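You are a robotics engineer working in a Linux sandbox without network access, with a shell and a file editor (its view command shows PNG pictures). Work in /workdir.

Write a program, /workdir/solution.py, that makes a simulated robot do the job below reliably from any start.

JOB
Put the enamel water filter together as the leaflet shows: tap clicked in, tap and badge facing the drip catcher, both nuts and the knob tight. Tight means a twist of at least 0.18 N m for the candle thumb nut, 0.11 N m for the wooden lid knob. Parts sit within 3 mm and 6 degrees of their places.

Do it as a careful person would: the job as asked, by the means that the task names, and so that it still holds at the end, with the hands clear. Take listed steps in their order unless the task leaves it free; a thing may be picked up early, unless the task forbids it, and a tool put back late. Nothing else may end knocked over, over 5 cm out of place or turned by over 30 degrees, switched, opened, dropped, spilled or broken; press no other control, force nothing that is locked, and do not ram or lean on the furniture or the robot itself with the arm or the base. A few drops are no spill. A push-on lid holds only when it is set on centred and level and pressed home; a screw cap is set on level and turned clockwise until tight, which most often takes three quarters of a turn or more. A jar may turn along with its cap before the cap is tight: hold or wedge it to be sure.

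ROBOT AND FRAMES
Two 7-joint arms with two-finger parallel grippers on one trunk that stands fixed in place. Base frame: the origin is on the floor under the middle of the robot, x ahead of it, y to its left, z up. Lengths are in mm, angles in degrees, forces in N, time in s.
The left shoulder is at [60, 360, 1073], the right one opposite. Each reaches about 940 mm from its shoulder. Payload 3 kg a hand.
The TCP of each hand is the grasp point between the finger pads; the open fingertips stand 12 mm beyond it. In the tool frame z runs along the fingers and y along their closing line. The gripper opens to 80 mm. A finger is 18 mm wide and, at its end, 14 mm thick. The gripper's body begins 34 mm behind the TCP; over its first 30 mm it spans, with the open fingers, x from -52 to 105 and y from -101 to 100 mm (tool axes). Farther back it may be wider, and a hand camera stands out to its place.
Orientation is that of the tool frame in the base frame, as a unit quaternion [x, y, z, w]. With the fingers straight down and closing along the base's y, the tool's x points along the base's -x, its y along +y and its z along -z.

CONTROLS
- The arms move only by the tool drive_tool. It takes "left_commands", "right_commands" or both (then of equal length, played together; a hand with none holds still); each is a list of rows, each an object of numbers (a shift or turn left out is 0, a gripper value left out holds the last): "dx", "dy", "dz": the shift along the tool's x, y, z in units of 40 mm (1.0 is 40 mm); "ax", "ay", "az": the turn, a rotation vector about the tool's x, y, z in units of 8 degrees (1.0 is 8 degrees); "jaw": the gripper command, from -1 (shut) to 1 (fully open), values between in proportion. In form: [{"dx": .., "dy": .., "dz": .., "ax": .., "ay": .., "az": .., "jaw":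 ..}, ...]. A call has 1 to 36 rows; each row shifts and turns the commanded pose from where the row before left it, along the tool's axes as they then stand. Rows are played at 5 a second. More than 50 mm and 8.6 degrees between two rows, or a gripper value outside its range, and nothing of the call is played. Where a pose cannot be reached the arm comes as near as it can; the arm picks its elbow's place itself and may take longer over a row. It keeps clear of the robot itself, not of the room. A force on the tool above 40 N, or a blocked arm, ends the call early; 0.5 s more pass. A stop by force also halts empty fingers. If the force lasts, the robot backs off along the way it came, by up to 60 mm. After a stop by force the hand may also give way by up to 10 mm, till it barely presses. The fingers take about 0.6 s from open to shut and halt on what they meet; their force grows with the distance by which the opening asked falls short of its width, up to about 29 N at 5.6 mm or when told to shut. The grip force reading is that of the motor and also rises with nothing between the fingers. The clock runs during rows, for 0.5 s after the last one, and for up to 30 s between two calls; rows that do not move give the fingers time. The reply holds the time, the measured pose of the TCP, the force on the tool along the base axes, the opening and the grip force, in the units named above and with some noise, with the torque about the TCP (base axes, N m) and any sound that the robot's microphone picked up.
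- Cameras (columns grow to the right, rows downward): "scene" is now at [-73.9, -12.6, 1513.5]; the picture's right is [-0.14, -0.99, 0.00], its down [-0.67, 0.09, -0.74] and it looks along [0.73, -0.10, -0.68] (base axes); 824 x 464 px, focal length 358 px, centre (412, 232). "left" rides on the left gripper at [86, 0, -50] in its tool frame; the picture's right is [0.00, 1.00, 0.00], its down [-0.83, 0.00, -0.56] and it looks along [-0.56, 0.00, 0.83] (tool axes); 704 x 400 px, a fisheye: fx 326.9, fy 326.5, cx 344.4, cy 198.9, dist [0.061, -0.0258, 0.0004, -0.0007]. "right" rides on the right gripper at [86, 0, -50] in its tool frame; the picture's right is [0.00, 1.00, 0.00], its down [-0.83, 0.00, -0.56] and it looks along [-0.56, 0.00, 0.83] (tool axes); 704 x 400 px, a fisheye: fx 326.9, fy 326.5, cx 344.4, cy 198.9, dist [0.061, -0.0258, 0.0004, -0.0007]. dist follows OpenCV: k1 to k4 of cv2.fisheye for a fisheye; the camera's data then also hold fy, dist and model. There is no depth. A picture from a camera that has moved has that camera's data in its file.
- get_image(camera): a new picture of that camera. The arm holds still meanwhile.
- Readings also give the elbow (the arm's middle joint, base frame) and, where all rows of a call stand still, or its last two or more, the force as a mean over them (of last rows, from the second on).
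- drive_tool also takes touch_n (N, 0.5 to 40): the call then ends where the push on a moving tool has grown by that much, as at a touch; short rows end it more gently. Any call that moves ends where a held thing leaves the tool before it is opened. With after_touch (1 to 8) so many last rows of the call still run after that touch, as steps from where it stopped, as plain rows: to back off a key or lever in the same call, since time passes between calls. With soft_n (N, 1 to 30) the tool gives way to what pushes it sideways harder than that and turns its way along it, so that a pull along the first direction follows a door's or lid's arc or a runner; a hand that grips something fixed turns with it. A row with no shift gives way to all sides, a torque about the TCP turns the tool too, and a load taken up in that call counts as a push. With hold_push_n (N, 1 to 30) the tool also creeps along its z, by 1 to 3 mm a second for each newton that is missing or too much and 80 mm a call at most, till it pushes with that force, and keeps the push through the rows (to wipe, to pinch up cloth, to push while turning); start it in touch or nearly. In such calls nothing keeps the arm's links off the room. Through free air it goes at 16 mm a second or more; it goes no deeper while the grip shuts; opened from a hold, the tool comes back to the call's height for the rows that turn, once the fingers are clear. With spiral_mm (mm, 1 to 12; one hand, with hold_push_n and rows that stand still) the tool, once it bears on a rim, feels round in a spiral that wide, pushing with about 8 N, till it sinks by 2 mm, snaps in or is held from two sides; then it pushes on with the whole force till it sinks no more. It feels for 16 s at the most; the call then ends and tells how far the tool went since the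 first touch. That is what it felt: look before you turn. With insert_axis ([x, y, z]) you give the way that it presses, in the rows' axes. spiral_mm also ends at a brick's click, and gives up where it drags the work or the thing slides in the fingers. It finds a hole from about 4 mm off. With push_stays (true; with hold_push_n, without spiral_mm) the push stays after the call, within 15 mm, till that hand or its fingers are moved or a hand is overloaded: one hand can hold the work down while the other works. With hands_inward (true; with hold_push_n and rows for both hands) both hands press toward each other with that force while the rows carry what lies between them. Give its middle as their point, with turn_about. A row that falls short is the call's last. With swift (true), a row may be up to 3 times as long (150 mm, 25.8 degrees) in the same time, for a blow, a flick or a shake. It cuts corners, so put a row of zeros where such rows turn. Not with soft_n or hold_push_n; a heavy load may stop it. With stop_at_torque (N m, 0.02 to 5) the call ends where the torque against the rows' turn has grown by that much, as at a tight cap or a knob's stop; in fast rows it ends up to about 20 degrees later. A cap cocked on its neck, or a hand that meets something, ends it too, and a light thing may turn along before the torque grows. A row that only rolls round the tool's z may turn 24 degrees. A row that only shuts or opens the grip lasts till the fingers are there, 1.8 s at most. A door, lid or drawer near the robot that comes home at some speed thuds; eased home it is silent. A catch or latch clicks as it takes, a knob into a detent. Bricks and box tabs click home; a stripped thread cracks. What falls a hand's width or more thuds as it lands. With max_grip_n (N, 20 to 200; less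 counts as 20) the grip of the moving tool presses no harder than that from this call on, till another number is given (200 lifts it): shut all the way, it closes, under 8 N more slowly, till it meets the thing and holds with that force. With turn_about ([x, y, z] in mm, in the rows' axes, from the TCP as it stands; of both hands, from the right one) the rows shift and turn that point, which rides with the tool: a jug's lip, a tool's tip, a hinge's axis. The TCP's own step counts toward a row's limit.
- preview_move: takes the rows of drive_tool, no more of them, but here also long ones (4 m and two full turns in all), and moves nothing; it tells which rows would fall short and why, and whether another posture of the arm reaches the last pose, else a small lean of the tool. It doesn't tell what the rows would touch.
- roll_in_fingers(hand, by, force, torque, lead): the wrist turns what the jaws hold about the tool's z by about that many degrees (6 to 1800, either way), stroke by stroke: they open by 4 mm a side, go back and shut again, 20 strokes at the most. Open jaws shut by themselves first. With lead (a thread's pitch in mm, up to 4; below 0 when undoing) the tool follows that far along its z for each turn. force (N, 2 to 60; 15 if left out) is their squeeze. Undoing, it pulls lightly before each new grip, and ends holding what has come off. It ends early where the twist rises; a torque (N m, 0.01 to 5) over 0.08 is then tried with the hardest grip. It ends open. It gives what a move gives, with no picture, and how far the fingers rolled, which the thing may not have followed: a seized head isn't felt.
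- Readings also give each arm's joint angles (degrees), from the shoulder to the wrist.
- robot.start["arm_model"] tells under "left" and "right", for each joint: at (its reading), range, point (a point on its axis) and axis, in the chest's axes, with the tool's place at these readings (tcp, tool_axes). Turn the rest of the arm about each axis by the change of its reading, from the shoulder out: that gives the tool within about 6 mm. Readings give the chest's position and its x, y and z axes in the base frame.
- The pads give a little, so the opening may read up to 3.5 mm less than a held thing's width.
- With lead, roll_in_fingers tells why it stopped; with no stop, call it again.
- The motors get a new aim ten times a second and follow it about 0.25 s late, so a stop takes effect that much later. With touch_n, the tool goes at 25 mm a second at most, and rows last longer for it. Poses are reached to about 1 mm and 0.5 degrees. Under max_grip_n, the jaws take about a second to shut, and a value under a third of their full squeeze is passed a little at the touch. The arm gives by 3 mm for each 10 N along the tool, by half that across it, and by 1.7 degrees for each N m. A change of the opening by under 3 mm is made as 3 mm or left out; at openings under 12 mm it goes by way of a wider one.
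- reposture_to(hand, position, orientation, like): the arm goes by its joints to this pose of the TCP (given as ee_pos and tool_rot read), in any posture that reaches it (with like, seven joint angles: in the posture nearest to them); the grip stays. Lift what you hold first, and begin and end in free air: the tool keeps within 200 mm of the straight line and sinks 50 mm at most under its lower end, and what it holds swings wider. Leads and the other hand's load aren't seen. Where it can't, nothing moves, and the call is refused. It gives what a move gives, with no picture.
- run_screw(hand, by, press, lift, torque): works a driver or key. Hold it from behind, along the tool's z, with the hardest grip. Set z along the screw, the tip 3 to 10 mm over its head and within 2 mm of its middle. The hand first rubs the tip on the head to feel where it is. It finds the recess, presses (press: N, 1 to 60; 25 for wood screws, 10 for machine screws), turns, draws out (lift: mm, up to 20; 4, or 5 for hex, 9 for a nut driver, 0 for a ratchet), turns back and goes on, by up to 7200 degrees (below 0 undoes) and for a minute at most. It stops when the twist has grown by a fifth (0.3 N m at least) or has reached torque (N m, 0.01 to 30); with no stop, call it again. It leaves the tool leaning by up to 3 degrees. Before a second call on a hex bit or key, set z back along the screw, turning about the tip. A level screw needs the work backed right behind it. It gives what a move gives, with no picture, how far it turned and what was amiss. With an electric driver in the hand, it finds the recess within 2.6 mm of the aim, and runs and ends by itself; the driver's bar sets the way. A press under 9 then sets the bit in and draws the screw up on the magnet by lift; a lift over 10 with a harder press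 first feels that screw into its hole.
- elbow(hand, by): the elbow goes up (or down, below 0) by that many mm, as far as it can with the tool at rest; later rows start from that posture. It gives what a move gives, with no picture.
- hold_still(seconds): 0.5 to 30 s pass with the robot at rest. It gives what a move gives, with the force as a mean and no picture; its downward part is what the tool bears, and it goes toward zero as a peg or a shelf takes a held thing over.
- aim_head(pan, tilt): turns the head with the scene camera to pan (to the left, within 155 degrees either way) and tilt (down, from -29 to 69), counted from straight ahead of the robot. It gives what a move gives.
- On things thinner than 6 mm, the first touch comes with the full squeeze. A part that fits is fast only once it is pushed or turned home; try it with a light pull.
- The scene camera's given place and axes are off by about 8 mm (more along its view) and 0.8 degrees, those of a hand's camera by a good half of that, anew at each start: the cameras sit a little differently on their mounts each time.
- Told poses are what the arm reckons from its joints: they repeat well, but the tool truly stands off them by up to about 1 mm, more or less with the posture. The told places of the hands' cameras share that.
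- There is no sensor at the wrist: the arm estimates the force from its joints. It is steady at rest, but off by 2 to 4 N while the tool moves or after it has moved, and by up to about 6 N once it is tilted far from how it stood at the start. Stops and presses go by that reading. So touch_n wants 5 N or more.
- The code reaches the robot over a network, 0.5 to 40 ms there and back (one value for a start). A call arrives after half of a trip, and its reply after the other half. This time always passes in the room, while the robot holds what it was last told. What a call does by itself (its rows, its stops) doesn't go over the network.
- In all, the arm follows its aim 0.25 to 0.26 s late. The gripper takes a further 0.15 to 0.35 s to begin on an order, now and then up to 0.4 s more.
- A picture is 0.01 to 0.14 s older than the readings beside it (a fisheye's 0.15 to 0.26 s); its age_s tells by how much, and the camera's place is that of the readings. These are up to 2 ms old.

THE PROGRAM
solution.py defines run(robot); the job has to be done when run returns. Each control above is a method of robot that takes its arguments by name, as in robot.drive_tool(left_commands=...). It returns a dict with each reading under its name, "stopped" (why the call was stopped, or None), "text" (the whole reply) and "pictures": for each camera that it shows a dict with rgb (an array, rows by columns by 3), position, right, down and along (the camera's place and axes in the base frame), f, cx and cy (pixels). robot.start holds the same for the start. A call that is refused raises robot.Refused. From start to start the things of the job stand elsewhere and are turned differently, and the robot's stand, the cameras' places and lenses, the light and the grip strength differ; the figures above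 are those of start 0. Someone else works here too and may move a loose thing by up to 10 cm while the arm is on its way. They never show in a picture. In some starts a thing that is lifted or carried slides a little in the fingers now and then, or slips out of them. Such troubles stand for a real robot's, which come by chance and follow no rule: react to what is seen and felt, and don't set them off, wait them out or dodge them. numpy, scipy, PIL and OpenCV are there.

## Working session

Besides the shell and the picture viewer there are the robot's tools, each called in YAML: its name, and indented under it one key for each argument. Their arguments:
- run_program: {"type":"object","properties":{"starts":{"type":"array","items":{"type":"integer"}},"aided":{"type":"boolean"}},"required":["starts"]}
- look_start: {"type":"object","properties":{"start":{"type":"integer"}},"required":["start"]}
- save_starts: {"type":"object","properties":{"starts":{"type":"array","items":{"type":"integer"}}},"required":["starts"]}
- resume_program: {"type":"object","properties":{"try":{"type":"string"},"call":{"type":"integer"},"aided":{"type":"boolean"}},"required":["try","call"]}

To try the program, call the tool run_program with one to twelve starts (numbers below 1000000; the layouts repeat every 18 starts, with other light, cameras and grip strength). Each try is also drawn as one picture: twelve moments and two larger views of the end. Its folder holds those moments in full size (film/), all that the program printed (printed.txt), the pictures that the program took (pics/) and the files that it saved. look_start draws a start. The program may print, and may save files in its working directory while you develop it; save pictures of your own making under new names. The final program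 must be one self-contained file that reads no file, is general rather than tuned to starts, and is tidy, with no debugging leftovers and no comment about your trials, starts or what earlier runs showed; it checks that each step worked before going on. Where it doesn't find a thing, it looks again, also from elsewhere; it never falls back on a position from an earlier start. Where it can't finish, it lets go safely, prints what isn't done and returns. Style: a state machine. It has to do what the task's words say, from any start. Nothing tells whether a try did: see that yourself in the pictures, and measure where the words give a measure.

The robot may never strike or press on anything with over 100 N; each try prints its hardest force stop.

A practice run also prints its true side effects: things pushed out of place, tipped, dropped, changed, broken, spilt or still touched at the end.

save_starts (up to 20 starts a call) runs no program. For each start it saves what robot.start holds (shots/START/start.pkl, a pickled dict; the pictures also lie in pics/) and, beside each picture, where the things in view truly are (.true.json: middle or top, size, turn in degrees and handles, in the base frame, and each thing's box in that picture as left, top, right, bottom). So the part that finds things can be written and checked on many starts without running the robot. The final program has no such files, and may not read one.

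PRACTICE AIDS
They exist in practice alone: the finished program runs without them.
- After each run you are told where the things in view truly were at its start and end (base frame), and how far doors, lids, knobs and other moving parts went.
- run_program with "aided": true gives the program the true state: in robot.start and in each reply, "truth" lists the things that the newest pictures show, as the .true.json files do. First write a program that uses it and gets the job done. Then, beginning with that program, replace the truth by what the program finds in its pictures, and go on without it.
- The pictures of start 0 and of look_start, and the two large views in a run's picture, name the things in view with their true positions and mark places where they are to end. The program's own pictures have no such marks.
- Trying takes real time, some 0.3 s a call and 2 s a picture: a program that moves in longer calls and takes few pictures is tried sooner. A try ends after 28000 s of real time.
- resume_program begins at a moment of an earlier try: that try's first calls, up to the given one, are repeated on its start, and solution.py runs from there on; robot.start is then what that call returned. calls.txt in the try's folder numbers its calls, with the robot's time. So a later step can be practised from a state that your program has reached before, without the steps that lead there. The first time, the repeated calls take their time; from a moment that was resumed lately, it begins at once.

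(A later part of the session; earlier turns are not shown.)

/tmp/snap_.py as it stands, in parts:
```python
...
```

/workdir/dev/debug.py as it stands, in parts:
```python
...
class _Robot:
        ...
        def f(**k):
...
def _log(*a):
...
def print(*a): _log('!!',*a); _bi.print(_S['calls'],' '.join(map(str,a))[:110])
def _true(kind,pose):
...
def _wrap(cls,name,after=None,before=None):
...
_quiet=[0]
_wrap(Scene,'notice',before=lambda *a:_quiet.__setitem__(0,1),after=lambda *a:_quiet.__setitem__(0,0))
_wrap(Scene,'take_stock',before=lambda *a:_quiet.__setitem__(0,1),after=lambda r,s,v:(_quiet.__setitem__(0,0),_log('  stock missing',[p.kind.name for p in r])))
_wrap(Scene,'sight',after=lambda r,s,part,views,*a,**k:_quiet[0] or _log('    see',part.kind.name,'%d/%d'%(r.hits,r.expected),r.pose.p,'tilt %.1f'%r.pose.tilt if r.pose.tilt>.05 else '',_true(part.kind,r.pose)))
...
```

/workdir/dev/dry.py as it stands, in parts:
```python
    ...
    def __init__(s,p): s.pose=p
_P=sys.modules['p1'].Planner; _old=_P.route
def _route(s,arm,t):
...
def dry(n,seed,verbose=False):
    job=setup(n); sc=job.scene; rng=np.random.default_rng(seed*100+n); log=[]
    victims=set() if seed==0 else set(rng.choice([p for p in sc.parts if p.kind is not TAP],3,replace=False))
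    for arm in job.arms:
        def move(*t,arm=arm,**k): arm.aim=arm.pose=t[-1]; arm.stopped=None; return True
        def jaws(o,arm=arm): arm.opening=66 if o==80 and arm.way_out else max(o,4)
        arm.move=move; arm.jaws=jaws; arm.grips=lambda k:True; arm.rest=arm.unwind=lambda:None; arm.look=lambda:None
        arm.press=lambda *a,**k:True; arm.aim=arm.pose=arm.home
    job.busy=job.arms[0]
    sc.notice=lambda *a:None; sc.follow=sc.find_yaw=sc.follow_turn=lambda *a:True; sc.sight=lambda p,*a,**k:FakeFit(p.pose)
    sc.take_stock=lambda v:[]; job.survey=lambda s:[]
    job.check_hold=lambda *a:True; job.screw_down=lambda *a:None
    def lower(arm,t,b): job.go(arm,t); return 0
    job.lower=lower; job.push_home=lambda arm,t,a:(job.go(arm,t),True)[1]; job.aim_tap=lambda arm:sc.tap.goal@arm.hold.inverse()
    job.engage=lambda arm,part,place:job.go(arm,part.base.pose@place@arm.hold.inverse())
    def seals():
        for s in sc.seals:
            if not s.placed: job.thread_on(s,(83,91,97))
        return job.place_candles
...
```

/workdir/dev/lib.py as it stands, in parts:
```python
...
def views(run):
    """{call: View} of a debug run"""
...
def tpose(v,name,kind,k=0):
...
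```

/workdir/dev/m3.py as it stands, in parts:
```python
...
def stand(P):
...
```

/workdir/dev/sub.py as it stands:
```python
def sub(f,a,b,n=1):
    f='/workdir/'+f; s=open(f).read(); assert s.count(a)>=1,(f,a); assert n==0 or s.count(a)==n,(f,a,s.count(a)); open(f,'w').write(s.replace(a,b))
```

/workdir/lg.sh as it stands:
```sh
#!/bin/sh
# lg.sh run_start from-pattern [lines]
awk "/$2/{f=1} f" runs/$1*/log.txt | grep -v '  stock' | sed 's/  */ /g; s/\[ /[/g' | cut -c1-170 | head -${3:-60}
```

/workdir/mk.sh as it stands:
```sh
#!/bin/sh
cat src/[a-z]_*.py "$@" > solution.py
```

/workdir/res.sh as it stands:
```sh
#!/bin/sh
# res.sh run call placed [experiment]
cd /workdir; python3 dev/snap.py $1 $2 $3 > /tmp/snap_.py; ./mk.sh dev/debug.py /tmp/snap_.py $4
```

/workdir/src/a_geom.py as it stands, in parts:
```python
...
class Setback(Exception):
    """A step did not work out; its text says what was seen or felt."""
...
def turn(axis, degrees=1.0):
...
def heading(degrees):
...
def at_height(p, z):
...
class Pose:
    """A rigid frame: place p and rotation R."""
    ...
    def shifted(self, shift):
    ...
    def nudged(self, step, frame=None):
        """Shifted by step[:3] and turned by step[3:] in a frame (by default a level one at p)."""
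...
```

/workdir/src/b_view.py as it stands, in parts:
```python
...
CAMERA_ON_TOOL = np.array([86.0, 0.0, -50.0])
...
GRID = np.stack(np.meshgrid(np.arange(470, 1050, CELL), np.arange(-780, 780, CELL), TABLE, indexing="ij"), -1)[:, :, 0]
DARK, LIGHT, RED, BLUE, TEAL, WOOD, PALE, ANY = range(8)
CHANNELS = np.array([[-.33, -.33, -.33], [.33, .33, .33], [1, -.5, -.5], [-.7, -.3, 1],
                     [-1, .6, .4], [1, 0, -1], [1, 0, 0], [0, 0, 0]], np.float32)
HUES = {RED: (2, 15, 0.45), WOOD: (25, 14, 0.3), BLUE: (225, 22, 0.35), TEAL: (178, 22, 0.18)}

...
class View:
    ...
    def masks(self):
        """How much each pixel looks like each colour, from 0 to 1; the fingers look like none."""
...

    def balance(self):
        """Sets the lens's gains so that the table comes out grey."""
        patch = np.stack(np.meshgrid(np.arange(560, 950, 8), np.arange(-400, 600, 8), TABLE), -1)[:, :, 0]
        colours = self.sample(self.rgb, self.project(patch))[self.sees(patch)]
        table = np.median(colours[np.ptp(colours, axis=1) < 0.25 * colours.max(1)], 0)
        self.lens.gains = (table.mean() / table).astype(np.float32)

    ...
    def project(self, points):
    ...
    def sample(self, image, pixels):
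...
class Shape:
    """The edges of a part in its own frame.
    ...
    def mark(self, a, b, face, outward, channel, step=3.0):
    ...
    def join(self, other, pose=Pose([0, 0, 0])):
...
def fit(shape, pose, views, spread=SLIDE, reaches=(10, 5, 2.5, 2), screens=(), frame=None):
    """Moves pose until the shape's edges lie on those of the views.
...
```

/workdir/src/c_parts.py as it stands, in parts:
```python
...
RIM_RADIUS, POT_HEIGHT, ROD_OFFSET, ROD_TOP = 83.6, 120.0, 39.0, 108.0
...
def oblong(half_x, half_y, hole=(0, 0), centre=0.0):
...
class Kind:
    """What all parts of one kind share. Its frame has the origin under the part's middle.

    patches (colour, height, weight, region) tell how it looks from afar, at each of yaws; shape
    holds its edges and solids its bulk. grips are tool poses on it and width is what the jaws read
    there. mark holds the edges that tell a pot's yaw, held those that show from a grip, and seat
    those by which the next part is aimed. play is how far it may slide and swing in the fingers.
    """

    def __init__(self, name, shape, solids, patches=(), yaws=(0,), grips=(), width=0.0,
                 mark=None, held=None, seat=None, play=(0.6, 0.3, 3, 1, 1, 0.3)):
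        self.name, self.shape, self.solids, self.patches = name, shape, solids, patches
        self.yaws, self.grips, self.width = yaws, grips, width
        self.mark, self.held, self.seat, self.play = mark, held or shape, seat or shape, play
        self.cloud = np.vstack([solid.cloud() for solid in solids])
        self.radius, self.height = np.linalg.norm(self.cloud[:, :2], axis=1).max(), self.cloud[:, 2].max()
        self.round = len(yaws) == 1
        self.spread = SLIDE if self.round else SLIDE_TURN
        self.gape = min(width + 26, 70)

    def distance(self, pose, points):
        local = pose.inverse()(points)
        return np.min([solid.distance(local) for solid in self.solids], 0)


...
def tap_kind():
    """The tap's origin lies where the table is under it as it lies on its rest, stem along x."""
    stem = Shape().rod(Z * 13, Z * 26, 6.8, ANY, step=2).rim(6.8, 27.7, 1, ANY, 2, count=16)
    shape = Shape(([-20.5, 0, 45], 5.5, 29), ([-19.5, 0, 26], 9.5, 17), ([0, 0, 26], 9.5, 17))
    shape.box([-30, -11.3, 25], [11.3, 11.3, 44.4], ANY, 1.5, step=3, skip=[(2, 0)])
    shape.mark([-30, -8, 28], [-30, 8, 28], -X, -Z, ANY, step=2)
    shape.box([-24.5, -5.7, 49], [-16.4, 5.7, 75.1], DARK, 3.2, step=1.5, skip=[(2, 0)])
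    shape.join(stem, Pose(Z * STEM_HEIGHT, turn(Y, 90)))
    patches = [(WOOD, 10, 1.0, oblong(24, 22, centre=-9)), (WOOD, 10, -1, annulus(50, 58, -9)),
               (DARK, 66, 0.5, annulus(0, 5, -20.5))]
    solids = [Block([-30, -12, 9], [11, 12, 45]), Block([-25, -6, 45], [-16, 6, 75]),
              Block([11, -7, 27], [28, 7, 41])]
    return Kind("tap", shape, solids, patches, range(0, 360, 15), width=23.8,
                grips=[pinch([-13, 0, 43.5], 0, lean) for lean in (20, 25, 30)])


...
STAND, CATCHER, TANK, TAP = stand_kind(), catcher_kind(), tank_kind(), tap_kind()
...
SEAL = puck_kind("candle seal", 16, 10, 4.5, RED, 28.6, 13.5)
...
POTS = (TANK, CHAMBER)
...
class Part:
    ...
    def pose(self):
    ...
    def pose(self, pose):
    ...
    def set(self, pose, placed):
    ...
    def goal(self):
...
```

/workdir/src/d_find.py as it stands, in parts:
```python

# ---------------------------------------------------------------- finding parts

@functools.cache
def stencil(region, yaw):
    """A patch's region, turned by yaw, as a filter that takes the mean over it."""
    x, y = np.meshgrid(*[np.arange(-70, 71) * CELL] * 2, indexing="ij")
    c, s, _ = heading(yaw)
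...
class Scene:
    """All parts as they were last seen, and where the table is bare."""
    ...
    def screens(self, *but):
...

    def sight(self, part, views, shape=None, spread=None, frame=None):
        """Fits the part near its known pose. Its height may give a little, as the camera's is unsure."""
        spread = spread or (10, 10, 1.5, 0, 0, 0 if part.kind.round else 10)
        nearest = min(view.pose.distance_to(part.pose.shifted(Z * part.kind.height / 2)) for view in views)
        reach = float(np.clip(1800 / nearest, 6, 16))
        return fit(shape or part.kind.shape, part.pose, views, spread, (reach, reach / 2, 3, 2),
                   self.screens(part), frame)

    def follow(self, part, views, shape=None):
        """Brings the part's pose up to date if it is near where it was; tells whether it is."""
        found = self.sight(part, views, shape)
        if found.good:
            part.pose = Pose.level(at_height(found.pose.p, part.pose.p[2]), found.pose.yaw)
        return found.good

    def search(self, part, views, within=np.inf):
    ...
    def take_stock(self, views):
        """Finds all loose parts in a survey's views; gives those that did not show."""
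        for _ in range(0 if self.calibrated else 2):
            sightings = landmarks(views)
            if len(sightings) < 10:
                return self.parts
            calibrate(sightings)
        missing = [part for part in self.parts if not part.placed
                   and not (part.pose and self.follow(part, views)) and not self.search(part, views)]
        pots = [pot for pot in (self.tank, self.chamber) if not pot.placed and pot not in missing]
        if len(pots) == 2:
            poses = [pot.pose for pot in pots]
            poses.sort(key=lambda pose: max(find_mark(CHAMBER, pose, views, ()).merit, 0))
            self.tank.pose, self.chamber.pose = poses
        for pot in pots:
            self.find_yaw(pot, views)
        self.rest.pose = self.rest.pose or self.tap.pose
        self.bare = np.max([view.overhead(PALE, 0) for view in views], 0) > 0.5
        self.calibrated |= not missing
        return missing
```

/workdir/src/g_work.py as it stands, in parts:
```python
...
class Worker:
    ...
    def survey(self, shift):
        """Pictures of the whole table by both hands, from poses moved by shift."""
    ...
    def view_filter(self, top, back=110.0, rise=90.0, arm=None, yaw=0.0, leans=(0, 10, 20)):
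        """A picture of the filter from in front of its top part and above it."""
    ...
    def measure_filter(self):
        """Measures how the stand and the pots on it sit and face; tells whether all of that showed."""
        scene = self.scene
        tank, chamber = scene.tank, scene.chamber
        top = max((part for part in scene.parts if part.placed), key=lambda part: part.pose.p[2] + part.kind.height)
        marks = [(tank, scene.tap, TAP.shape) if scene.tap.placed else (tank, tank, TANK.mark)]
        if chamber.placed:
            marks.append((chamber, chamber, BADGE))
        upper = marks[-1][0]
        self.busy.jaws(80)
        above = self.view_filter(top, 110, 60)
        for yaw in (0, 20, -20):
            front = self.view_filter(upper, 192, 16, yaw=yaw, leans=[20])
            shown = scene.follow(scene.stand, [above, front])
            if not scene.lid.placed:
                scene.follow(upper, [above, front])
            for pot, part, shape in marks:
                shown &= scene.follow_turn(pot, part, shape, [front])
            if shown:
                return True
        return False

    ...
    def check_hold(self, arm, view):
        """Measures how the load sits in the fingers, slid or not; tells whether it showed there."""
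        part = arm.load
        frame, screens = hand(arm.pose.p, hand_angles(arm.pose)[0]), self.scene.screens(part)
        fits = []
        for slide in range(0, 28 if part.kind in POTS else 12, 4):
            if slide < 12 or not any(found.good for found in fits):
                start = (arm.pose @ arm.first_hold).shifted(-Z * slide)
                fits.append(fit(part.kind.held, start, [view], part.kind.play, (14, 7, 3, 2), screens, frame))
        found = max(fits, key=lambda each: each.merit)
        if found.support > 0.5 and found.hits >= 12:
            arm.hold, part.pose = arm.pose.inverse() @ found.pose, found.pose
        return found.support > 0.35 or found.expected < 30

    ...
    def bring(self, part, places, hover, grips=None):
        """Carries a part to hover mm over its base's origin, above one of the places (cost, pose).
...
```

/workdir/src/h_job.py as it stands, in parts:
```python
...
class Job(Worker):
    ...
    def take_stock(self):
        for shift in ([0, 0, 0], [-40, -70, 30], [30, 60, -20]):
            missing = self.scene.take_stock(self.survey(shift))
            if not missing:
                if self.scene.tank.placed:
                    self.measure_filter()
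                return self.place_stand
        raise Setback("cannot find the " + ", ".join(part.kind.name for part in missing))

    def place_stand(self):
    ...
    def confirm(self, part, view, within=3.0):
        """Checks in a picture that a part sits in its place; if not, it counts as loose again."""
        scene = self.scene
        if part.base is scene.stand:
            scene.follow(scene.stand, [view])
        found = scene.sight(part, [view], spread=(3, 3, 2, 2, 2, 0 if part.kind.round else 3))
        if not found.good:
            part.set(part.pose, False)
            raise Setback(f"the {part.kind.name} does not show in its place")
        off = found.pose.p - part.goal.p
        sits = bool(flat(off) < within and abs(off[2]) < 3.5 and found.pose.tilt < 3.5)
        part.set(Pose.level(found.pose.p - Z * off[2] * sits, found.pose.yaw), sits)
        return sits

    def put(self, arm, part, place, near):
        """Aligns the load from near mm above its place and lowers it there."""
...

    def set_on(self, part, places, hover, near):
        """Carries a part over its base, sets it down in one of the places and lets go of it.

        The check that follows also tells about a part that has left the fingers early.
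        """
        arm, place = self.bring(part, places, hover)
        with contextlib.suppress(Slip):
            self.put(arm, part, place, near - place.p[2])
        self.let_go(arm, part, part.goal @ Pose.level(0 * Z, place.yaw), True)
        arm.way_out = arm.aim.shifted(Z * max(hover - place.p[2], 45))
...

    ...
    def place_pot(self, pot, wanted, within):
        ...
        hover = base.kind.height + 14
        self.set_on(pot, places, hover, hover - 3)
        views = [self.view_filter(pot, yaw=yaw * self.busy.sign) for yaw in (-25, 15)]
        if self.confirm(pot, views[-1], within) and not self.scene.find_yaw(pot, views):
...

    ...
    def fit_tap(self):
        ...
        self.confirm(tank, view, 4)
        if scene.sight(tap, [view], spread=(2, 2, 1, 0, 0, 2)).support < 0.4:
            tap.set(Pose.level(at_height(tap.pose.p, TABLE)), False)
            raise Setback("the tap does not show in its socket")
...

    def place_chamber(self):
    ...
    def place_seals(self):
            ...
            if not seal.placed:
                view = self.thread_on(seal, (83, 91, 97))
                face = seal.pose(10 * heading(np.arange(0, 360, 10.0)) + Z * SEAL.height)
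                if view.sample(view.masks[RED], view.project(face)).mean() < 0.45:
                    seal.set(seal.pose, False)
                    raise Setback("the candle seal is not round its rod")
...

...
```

View /workdir/pics/o.png

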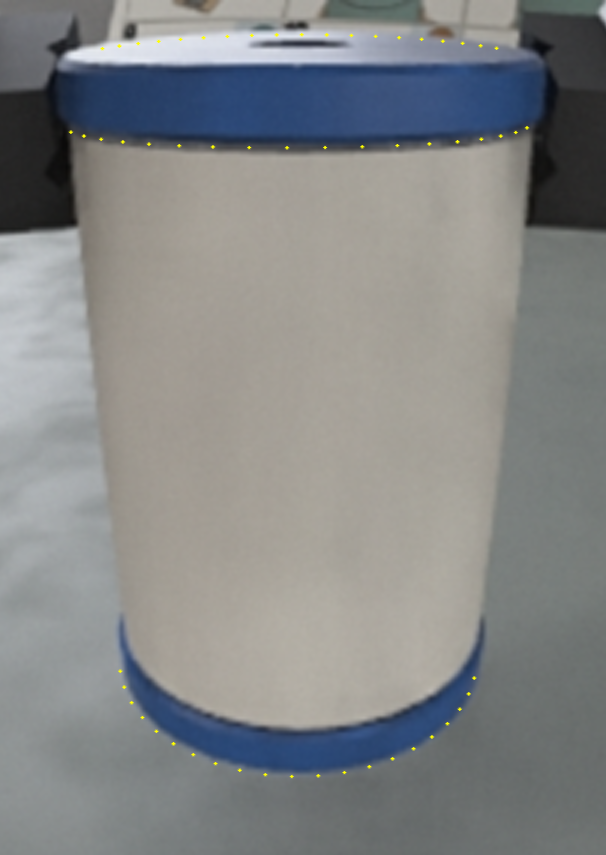

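```bash
cd /workdir; cat > /tmp/ed4.py <<'P'
import sys
sys.path.insert(0,'/workdir/dev')
from sub import sub
sub('src/b_view.py','''DARK, LIGHT, RED, BLUE, TEAL, WOOD, PALE, ANY = range(8)
CHANNELS = np.array([[-.33, -.33, -.33], [.33, .33, .33], [1, -.5, -.5], [-.7, -.3, 1],
                     [-1, .6, .4], [1, 0, -1], [1, 0, 0], [0, 0, 0]], np.float32)
''','''DARK, LIGHT, RED, BLUE, TEAL, WOOD, OFF_WOOD, PALE, ANY = range(9)
CHANNELS = np.array([[-.33, -.33, -.33], [.33, .33, .33], [1, -.5, -.5], [-.7, -.3, 1],
                     [-1, .6, .4], [1, 0, -1], [-1, 0, 1], [1, 0, 0], [0, 0, 0]], np.float32)
''')
sub('src/b_view.py','''    def balance(self):''','''    def share(self, colour, points):
        """The share of the points that look like a colour."""
        return self.sample(self.masks[colour], self.project(points)).mean()

    def balance(self):''')
sub('src/c_parts.py','''    patches = [(WOOD, 10, 1.0, oblong(24, 22, centre=-9)),''','''    flanks = Shape()
    for side in (1, -1):
        flanks.mark([-29, side * 11.3, 43], [-2, side * 11.3, 43], Z, side * Y, OFF_WOOD, step=1)
    patches = [(WOOD, 10, 1.0, oblong(24, 22, centre=-9)),''')
sub('src/c_parts.py','''range(0, 360, 15), width=23.8,
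''','''range(0, 360, 15), width=23.8, mark=flanks,
''')
sub('src/c_parts.py','''mark holds the edges that tell a pot's yaw, held''','''mark holds the edges that tell its yaw on the stand, held''')
sub('src/g_work.py','''(tank, scene.tap, TAP.shape)''','''(tank, scene.tap, TAP.mark)''')
sub('src/d_find.py','''    def sight(self, part, views, shape=None, spread=None, frame=None):
        """Fits the part near its known pose. Its height may give a little, as the camera's is unsure."""
''','''    def sight(self, part, views, shape=None, spread=None, start=None):
        """Fits the part near its known pose. Its height may give a little, as the camera's is unsure."""
''')
sub('src/d_find.py','''        return fit(shape or part.kind.shape, part.pose, views, spread, (reach, reach / 2, 3, 2),
                   self.screens(part), frame)

    def follow(self, part, views, shape=None):
        """Brings the part's pose up to date if it is near where it was; tells whether it is."""
        found = self.sight(part, views, shape)
        if found.good:
            part.pose = Pose.level(at_height(found.pose.p, part.pose.p[2]), found.pose.yaw)
        return found.good
''','''        return fit(shape or part.kind.shape, start or part.pose, views, spread, (reach, reach / 2, 3, 2),
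                   self.screens(part))

    def sight_on_base(self, part, views):
        """Fits a part that lies on its base, where it may also sit askew."""
        spread = (3, 3, 2, 2, 2, 0 if part.kind.round else 3)
        fits = [self.sight(part, views, spread=spread)]
        if not fits[0].good or fits[0].pose.tilt > ASKEW:
            level = Pose.level(at_height(part.pose.p, part.goal.p[2]), part.pose.yaw)
            starts = [level.nudged(np.r_[3 * Z, 5 * axis]) for axis in heading(np.arange(0, 360, 45))]
            fits += [self.sight(part, views, spread=spread, start=start) for start in (level, *starts)]
        return max(fits, key=lambda found: found.merit)

    def follow(self, part, views):
        """Brings the part's pose up to date if it is near where it was; tells whether it is."""
        level = part.placed or part.on_table
        found = self.sight(part, views) if level else self.sight_on_base(part, views)
        if found.good:
            part.pose = Pose.level(at_height(found.pose.p, part.pose.p[2]), found.pose.yaw) if level else found.pose
        return found.good
''')
sub('src/d_find.py','''# ---------------------------------------------------------------- finding parts

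''','''# ---------------------------------------------------------------- finding parts

ASKEW = 2.2


''')
sub('src/d_find.py','''if not pot.placed and pot not in missing]''','''if pot not in missing and pot.on_table]''')
sub('src/g_work.py','''        fits = []
        for slide in range(0, 28 if part.kind in POTS else 12, 4):
            if slide < 12 or not any(found.good for found in fits):
                start = (arm.pose @ arm.first_hold).shifted(-Z * slide)
                fits.append(fit(part.kind.held, start, [view], part.kind.play, (14, 7, 3, 2), screens, frame))
        found = max(fits, key=lambda each: each.merit)
''','''        slides = {}
        for slide in range(0, 28 if part.kind in POTS else 12, 4):
            if slide < 12 or not any(found.good for found in slides):
                start = (arm.pose @ arm.first_hold).shifted(-Z * slide)
                for reaches in ((14, 7, 3, 2), (5, 3, 2)):
                    slides[fit(part.kind.held, start, [view], part.kind.play, reaches, screens, frame)] = slide
        found = max(slides, key=lambda each: each.merit - slides[each] / 4)
''')
sub('src/h_job.py','''        for shift in ([0, 0, 0], [-40, -70, 30], [30, 60, -20]):
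            missing = self.scene.take_stock(self.survey(shift))
            if not missing:
                if self.scene.tank.placed:
                    self.measure_filter()
                return self.place_stand
        raise Setback("cannot find the " + ", ".join(part.kind.name for part in missing))
''','''        """Finds the loose parts. One that is hidden now but was seen before is sought from close by in its turn."""
        for shift in ([0, 0, 0], [-40, -70, 30], [30, 60, -20]):
            if not self.scene.take_stock(self.survey(shift)):
                break
        unseen = [part.kind.name for part in self.scene.parts if not part.pose]
        if unseen:
            raise Setback("cannot find the " + ", ".join(unseen))
        if self.scene.tank.placed:
            self.measure_filter()
        return self.place_stand
''')
sub('src/h_job.py','''        found = scene.sight(part, [view], spread=(3, 3, 2, 2, 2, 0 if part.kind.round else 3))
''','''        found = scene.sight_on_base(part, [view])
''')
sub('src/h_job.py','''found.pose.tilt < 3.5)
        part.set(Pose.level(found.pose.p - Z * off[2] * sits, found.pose.yaw), sits)
''','''found.pose.tilt < ASKEW)
        part.set(Pose.level(found.pose.p - Z * off[2], found.pose.yaw) if sits else found.pose, sits)
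''')
sub('src/h_job.py','''    def set_on(self, part, places, hover, near):''','''    def set_on(self, part, places, hover, near, grips=None):''')
sub('src/h_job.py','''        arm, place = self.bring(part, places, hover)
        with contextlib.suppress(Slip):
            self.put(''','''        arm, place = self.bring(part, places, hover, grips)
        with contextlib.suppress(Slip):
            self.put(''')
sub('src/h_job.py','''        self.set_on(pot, places, hover, hover - 3)
''','''        sighted = [grip for grip in pot.kind.grips if grip(CAMERA_ON_TOOL)[2] > POT_HEIGHT]
        self.set_on(pot, places, hover, hover - 3, sighted)
''')
sub('src/h_job.py','''        if scene.sight(tap, [view], spread=(2, 2, 1, 0, 0, 2)).support < 0.4:
''','''        if view.share(WOOD, tap.pose([[x, 0, 44] for x in range(-14, 5)])) > 0.5:
''')
sub('src/h_job.py','''(83, 91, 97))
                face = seal.pose(10 * heading(np.arange(0, 360, 10.0)) + Z * SEAL.height)
                if view.sample(view.masks[RED], view.project(face)).mean() < 0.45:
''','''(83, 91))
                if view.share(RED, seal.pose(10 * heading(np.arange(0, 360, 10)) + Z * SEAL.height)) < 0.45:
''')
sub('dev/dry.py','(83,91,97)','(83,91)')
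sub('dev/dry.py','arm.look=lambda:None','arm.look=lambda:FakeView')
sub('dev/dry.py','_P=sys.modules','class FakeView:\n    share=lambda *a:0\n_P=sys.modules')
P
python3 /tmp/ed4.py; grep -n "follow(.*held\|frame=" src/*.py; ./mk.sh; python3 dev/unused.py; cat > dev/t_seat.py <<'P'
from lib import *
V=views('054_start74'); v=V[309]; sc=Scene()
sc.stand.pose=tpose(v,'oak filter stand',STAND); sc.tank.set(tpose(v,'enamel tank',TANK),True); sc.chamber.set(sc.chamber.goal,True)
import time; t=time.time(); f=sc.sight_on_base(sc.chamber,[v]); print(f.hits,f.expected,f.pose.p,f.pose.tilt,f.pose(Z*60),time.time()-t,[(t['centre'],t['tilt']) for t in v.truth if 'top' in t['name']])
sc.chamber.set(sc.chamber.goal,False); vs=[V[c] for c in V.calls if 309<c<345]; print(len(vs),sc.follow(sc.chamber,vs),sc.chamber.pose(Z*60),sc.chamber.pose.tilt); f=sc.sight_on_base(sc.chamber,vs); print(f.hits,f.expected)
P
cd dev; python3 t_seat.py; (python3 dry.py 0 > /tmp/dry0.txt 2>&1 &); timeout 570 python3 dry.py 4 > /tmp/dry3.txt 2>&1; cat /tmp/dry0.txt | cut -c1-230; grep -e BAD -e "relay t[ao][np]" -e NOROUTE /tmp/dry3.txt | cut -c1-600
```

```text
src/a_geom.py:84:    def nudged(self, step, frame=None):
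src/b_view.py:300:def fit(shape, pose, views, spread=SLIDE, reaches=(10, 5, 2.5, 2), screens=(), frame=None):
[] 2002
71 76 [701.93 -40.13 910.19] 6.03039105584918 [705.44 -34.89 969.86] 0.08031105995178223 [([705.0, -35.0, 969.0], 6)]
9 True [705.45 -35.3  969.45] 6.008272785977338
221 245
15 0 OK  10.0 21s relay thumb nut [ 578. -168.]; relay candle seal [ 740. -276.]; relay candle seal [ 650. -276.]; relay drip catcher [596. 246.]
0 0 OK  -80.0 15s relay candle seal [614. 318.]; relay filter candle [ 668. -456.]
10 0 OK  -80.0 14s relay candle seal [596. 408.]; relay candle seal [ 704. -384.]; relay thumb nut [ 776. -510.]
16 0 OK  -50.0 15s relay thumb nut [ 596. -492.]; relay drip catcher [596. 318.]
17 0 OK  -30.0 18s relay lid knob [ 740. -438.]; relay thumb nut [578. 156.]; relay candle seal [ 650. -474.]
2 0 OK  -40.0 25s relay thumb nut [596. 408.]; relay thumb nut [ 758. -330.]; relay candle seal [ 686. -258.]; relay filter candle [ 794. -420.]; relay lid knob [ 722. -294.]
6 0 OK  -40.0 16s relay lid knob [ 776. -474.]
1 0 OK  20.0 27s relay thumb nut [ 578. -240.]; relay candle seal [ 596. -474.]; relay filter candle [578. 210.]; relay lid knob [ 794. -330.]
3 0 OK  -30.0 11s 
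4 0 OK  -110.0 15s relay thumb nut [ 722. -294.]; relay thumb nut [ 722. -330.]
5 0 OK  -10.0 25s relay filter candle [ 794. -384.]; relay candle seal [ 614. -438.]; relay candle seal [ 578. -258.]; relay thumb nut [ 794. -366.]
7 0 OK  20.0 21s relay thumb nut [578. 210.]; relay filter candle [ 596. -186.]
8 0 OK  -50.0 14s relay lid knob [ 596. -420.]; relay candle seal [596. 462.]
9 0 OK  -40.0 17s relay candle seal [ 578. -222.]; relay candle seal [ 704. -348.]; relay thumb nut [ 722. -366.]
11 0 OK  -50.0 16s relay candle seal [614. 480.]; relay candle seal [ 596. -510.]
12 0 OK  10.0 18s relay thumb nut [ 596. -222.]; relay candle seal [578. 246.]; relay drip catcher [650. 336.]
13 0 OK  -70.0 12s relay thumb nut [ 596. -312.]
14 0 OK  -30.0 13s 
10 4 OK  -90.0 21s relay candle seal [596. 408.]; relay candle seal [ 704. -384.]; mover drip catcher [611.  91.]->[648. 100.]; relay drip catcher FAILED; relay tank FAILED; place_catcher: no hand can take the drip catcher to its place; relay drip catcher [614. 120.]; mover filter candle [ 679. -487.]->[ 647. -509.]; relay thumb nut [ 776. -510.]; mover lid [775. 420.]->[836. 366.]
```

```bash
cd /workdir; cat > dev/x8.py <<'P'
def experiment(job):
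    sc=job.scene; sc.chamber.set(sc.chamber.goal,True); job.busy=job.arms[1]; job.target=sc.stand.pose
    job.confirm(sc.chamber, job.view_filter(sc.chamber,yaw=-15))
    for _ in range(4):
        if job.place_chamber().__name__!='place_chamber': break
P
./res.sh 054_start74 309 -tap dev/x8.py
```

```text
(no output)
```

resume_program:
  try: "054_start74"
  call: 309
  aided: true

```text
start 74: the program ran to its end; ended at 536 s after 43 calls; force stops 0; side effects: none; picture: runs/055_start74/film.png
truly, at the start (base frame, mm): oak filter stand middle [791.0, 102.0, 767.0], turned -86.0 degrees; drip catcher middle [563.0, 249.0, 741.0], turned -82.0 degrees; enamel tank middle [886.0, 333.0, 790.0], turned -86.0 degrees; enamel top chamber middle [929.0, -167.0, 790.0], turned -32.0 degrees; candle seal middle [552.0, -81.0, 735.0], turned -156.0 degrees; filter candle middle [931.0, -332.0, 766.0], turned -50.0 degrees; candle seal middle [632.0, -358.0, 735.0], turned -169.0 degrees; filter candle middle [575.0, -230.0, 766.0], turned -107.0 degrees; enamel lid middle [827.0, 582.0, 755.0], turned 94.0 degrees; push-in tap middle [721.0, 326.0, 772.0], turned -127.0 degrees; candle thumb nut middle [591.0, 131.0, 737.0], turned 1.0 degrees; candle thumb nut middle [718.0, -118.0, 737.0], turned 2.0 degrees; wooden lid knob middle [774.0, -216.0, 741.0], turned -166.0 degrees
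truly, at the end (base frame, mm): oak filter stand middle [663.0, -36.0, 767.0], turned -89.0 degrees; drip catcher middle [559.0, -36.0, 755.0], turned -89.0 degrees; enamel tank middle [705.0, -34.0, 856.0], turned -88.0 degrees; enamel top chamber middle [706.0, -34.0, 966.0], turned -86.0 degrees; candle seal middle [687.0, -258.0, 735.0], turned -52.0 degrees; filter candle middle [931.0, -332.0, 766.0], turned -50.0 degrees; candle seal middle [632.0, -358.0, 735.0], turned -169.0 degrees; filter candle middle [575.0, -230.0, 766.0], turned -107.0 degrees; enamel lid middle [827.0, 582.0, 755.0], turned 94.0 degrees; push-in tap middle [586.0, -38.0, 837.0], turned -88.0 degrees; candle thumb nut middle [596.0, 408.0, 737.0], turned -59.0 degrees; candle thumb nut middle [758.0, -330.0, 737.0], turned 91.0 degrees; wooden lid knob middle [774.0, -216.0, 741.0], turned -166.0 degrees; tap rest middle [714.0, 331.0, 742.0], turned -127.0 degrees
```

```bash
cd /workdir; ./lg.sh 055_start74 '' 60
```

```text
 3 484 see top chamber 37/79 [702.2 -36.6 909.6] tilt 2.4 err [-1.7 0.7 0.6] yaw -2.0 tilt 6
 3 484 see top chamber 37/79 [702.2 -36.6 909.6] tilt 2.4 err [-1.7 0.7 0.6] yaw -2.0 tilt 6
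 3 484 see top chamber 22/78 [705.1 -38.1 908. ] tilt 2.3 err [0.4 -5.5 -1.1] yaw -2.0 tilt 6
 3 484 see top chamber 13/69 [705.5 -35.1 910.2] tilt 3.8 err [3.3 -2.8 1.1] yaw -1.9 tilt 6
 3 484 see top chamber 34/71 [706.4 -37.9 909.1] tilt 4.1 err [5. -0.6 -0.1] yaw -2.2 tilt 6
 3 484 see top chamber 69/75 [702.3 -40. 910.1] tilt 5.9 err [0.8 0.1 0.7] yaw -2.2 tilt 6
 3 484 see top chamber 27/74 [703.9 -39.9 908.5] tilt 6.7 err [0.8 1.8 -0.9] yaw -2.0 tilt 6
 3 484 see top chamber 30/83 [703.3 -37.5 908. ] tilt 5.1 err [-3.8 2.3 -1.3] yaw -1.8 tilt 6
 3 484 see top chamber 26/83 [703.6 -32.2 908.2] tilt 3.4 err [-4.9 2.4 -0.9] yaw -2.0 tilt 6
 3 484 see top chamber 20/80 [702.7 -35. 908.9] tilt 3.7 err [-5.2 -2.6 -0.3] yaw -2.1 tilt 6
 3 484 confirm top chamber False
 3 484 == place_chamber
 3 484 plan top chamber 0.8 right [651. -92. 1018.] yaw 137 lean 6 -> [649. -96. 1006.] yaw 138 lean 0
 7 492 see top chamber 60/68 [701.5 -40. 909.6] tilt 5.9 err [-0. 0.1 0.2] yaw -2.2 tilt 6
 7 492 see top chamber 35/95 [702.9 -39.9 907.1] tilt 0.5 err [-2.5 -5.2 -1.9] yaw -2.2 tilt 6
 7 492 see top chamber 31/98 [704. -41.1 907. ] tilt 3.6 err [-2.5 -9.6 -2.1] yaw -2.2 tilt 6
 7 492 see top chamber 32/87 [702.9 -42. 907.8] tilt 3.6 err [0.6 -9.8 -1.3] yaw -2.1 tilt 6
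 7 492 see top chamber 33/83 [702.2 -39.9 907.6] tilt 3.8 err [1.1 -4.3 -1.6] yaw -2.2 tilt 6
 7 492 see top chamber 57/69 [701.5 -39.9 909.4] tilt 5.9 err [-0. 0.1 0.1] yaw -2.4 tilt 6
 7 492 see top chamber 44/73 [701.2 -37.4 908. ] tilt 5.0 err [-1.2 2.2 -1.3] yaw -2.2 tilt 6
 7 492 see top chamber 23/83 [700.2 -40.3 909. ] tilt 4.0 err [-5.9 -1.3 -0.1] yaw -2.1 tilt 6
 7 492 see top chamber 30/90 [699.7 -45.7 911.2] tilt 3.9 err [-8.4 -8.1 2. ] yaw -2.0 tilt 6
 7 492 see top chamber 34/96 [700.7 -46.8 911.1] tilt 2.2 err [-6.6 -12. 2. ] yaw -2.1 tilt 6
 17 505 hold top chamber True 46/50 [-1.1 0.2 -0.5] [-0.5 0.5 0.3] err [0.4 -0.7 1.3] yaw -3.1 tilt 7
 21 509 hold top chamber True 61/67 [0.5 0.1 -0.2] [-0.8 0.6 -0.9] err [0.1 -0.5 0.2] yaw -1.1
 21 509 see tank 31/34 [704.9 -34.6 796.3] err [-0.1 -0.6 0.3] yaw 0.0
 26 513 hold top chamber True 62/68 [-0.5 0.2 -0.4] [-0.7 0.5 -0.2] err [0.3 0. 1. ] yaw -1.8 tilt 1
 26 513 see tank 32/34 [704.4 -34.6 796.5] err [-0.6 -0.6 0.5] yaw 0.0
 32 518 hold top chamber True 63/67 [-0.1 0.1 -0.4] [-0.8 0.4 -0.4] err [0.2 -0.5 1.1] yaw -2.0
 32 518 see tank 29/32 [704.6 -35. 796.8] err [-0.4 -1. 0.8] yaw 0.0
 34 524 lowered to 0.2 above [648.5 -96.9 1006.5] F [-0.4 0.9 -5.6] open 4.2
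 42 536 see top chamber 75/79 [705.3 -34.4 906.7] tilt 0.1 err [-0.7 -0.3 0.7] yaw -1.5
 42 536 confirm top chamber True
 42 536 yaw top chamber True 4.5 err [-0.7 -0.4 0. ] yaw 0.5
 42 536 end; cpu 3 s
```

```bash
cd /workdir; cat > /tmp/ed5.py <<'P'
import sys
sys.path.insert(0,'/workdir/dev')
from sub import sub
sub('src/d_find.py','''            starts = [level.nudged(np.r_[3 * Z, 5 * axis]) for axis in heading(np.arange(0, 360, 45))]
''','''            starts = [level.nudged(np.r_[3 * Z, tilt * heading(side)]) for tilt in (3, 6) for side in range(0, 360, 30)]
''')
sub('dev/debug.py',"_wrap(Scene,'take_stock',","_wrap(Scene,'sight_on_base',before=lambda *a:_quiet.append(_quiet[0]) or _quiet.__setitem__(0,1),after=lambda r,s,part,v:(_quiet.__setitem__(0,_quiet.pop()),_log('    see',part.kind.name,'%d/%d'%(r.hits,r.expected),r.pose.p,'tilt %.1f'%r.pose.tilt,_true(part.kind,r.pose))))\n_wrap(Scene,'take_stock',")
P
python3 /tmp/ed5.py; ./mk.sh; python3 dev/unused.py; ./mk.sh dev/debug.py
```

```text
[] 2002
```

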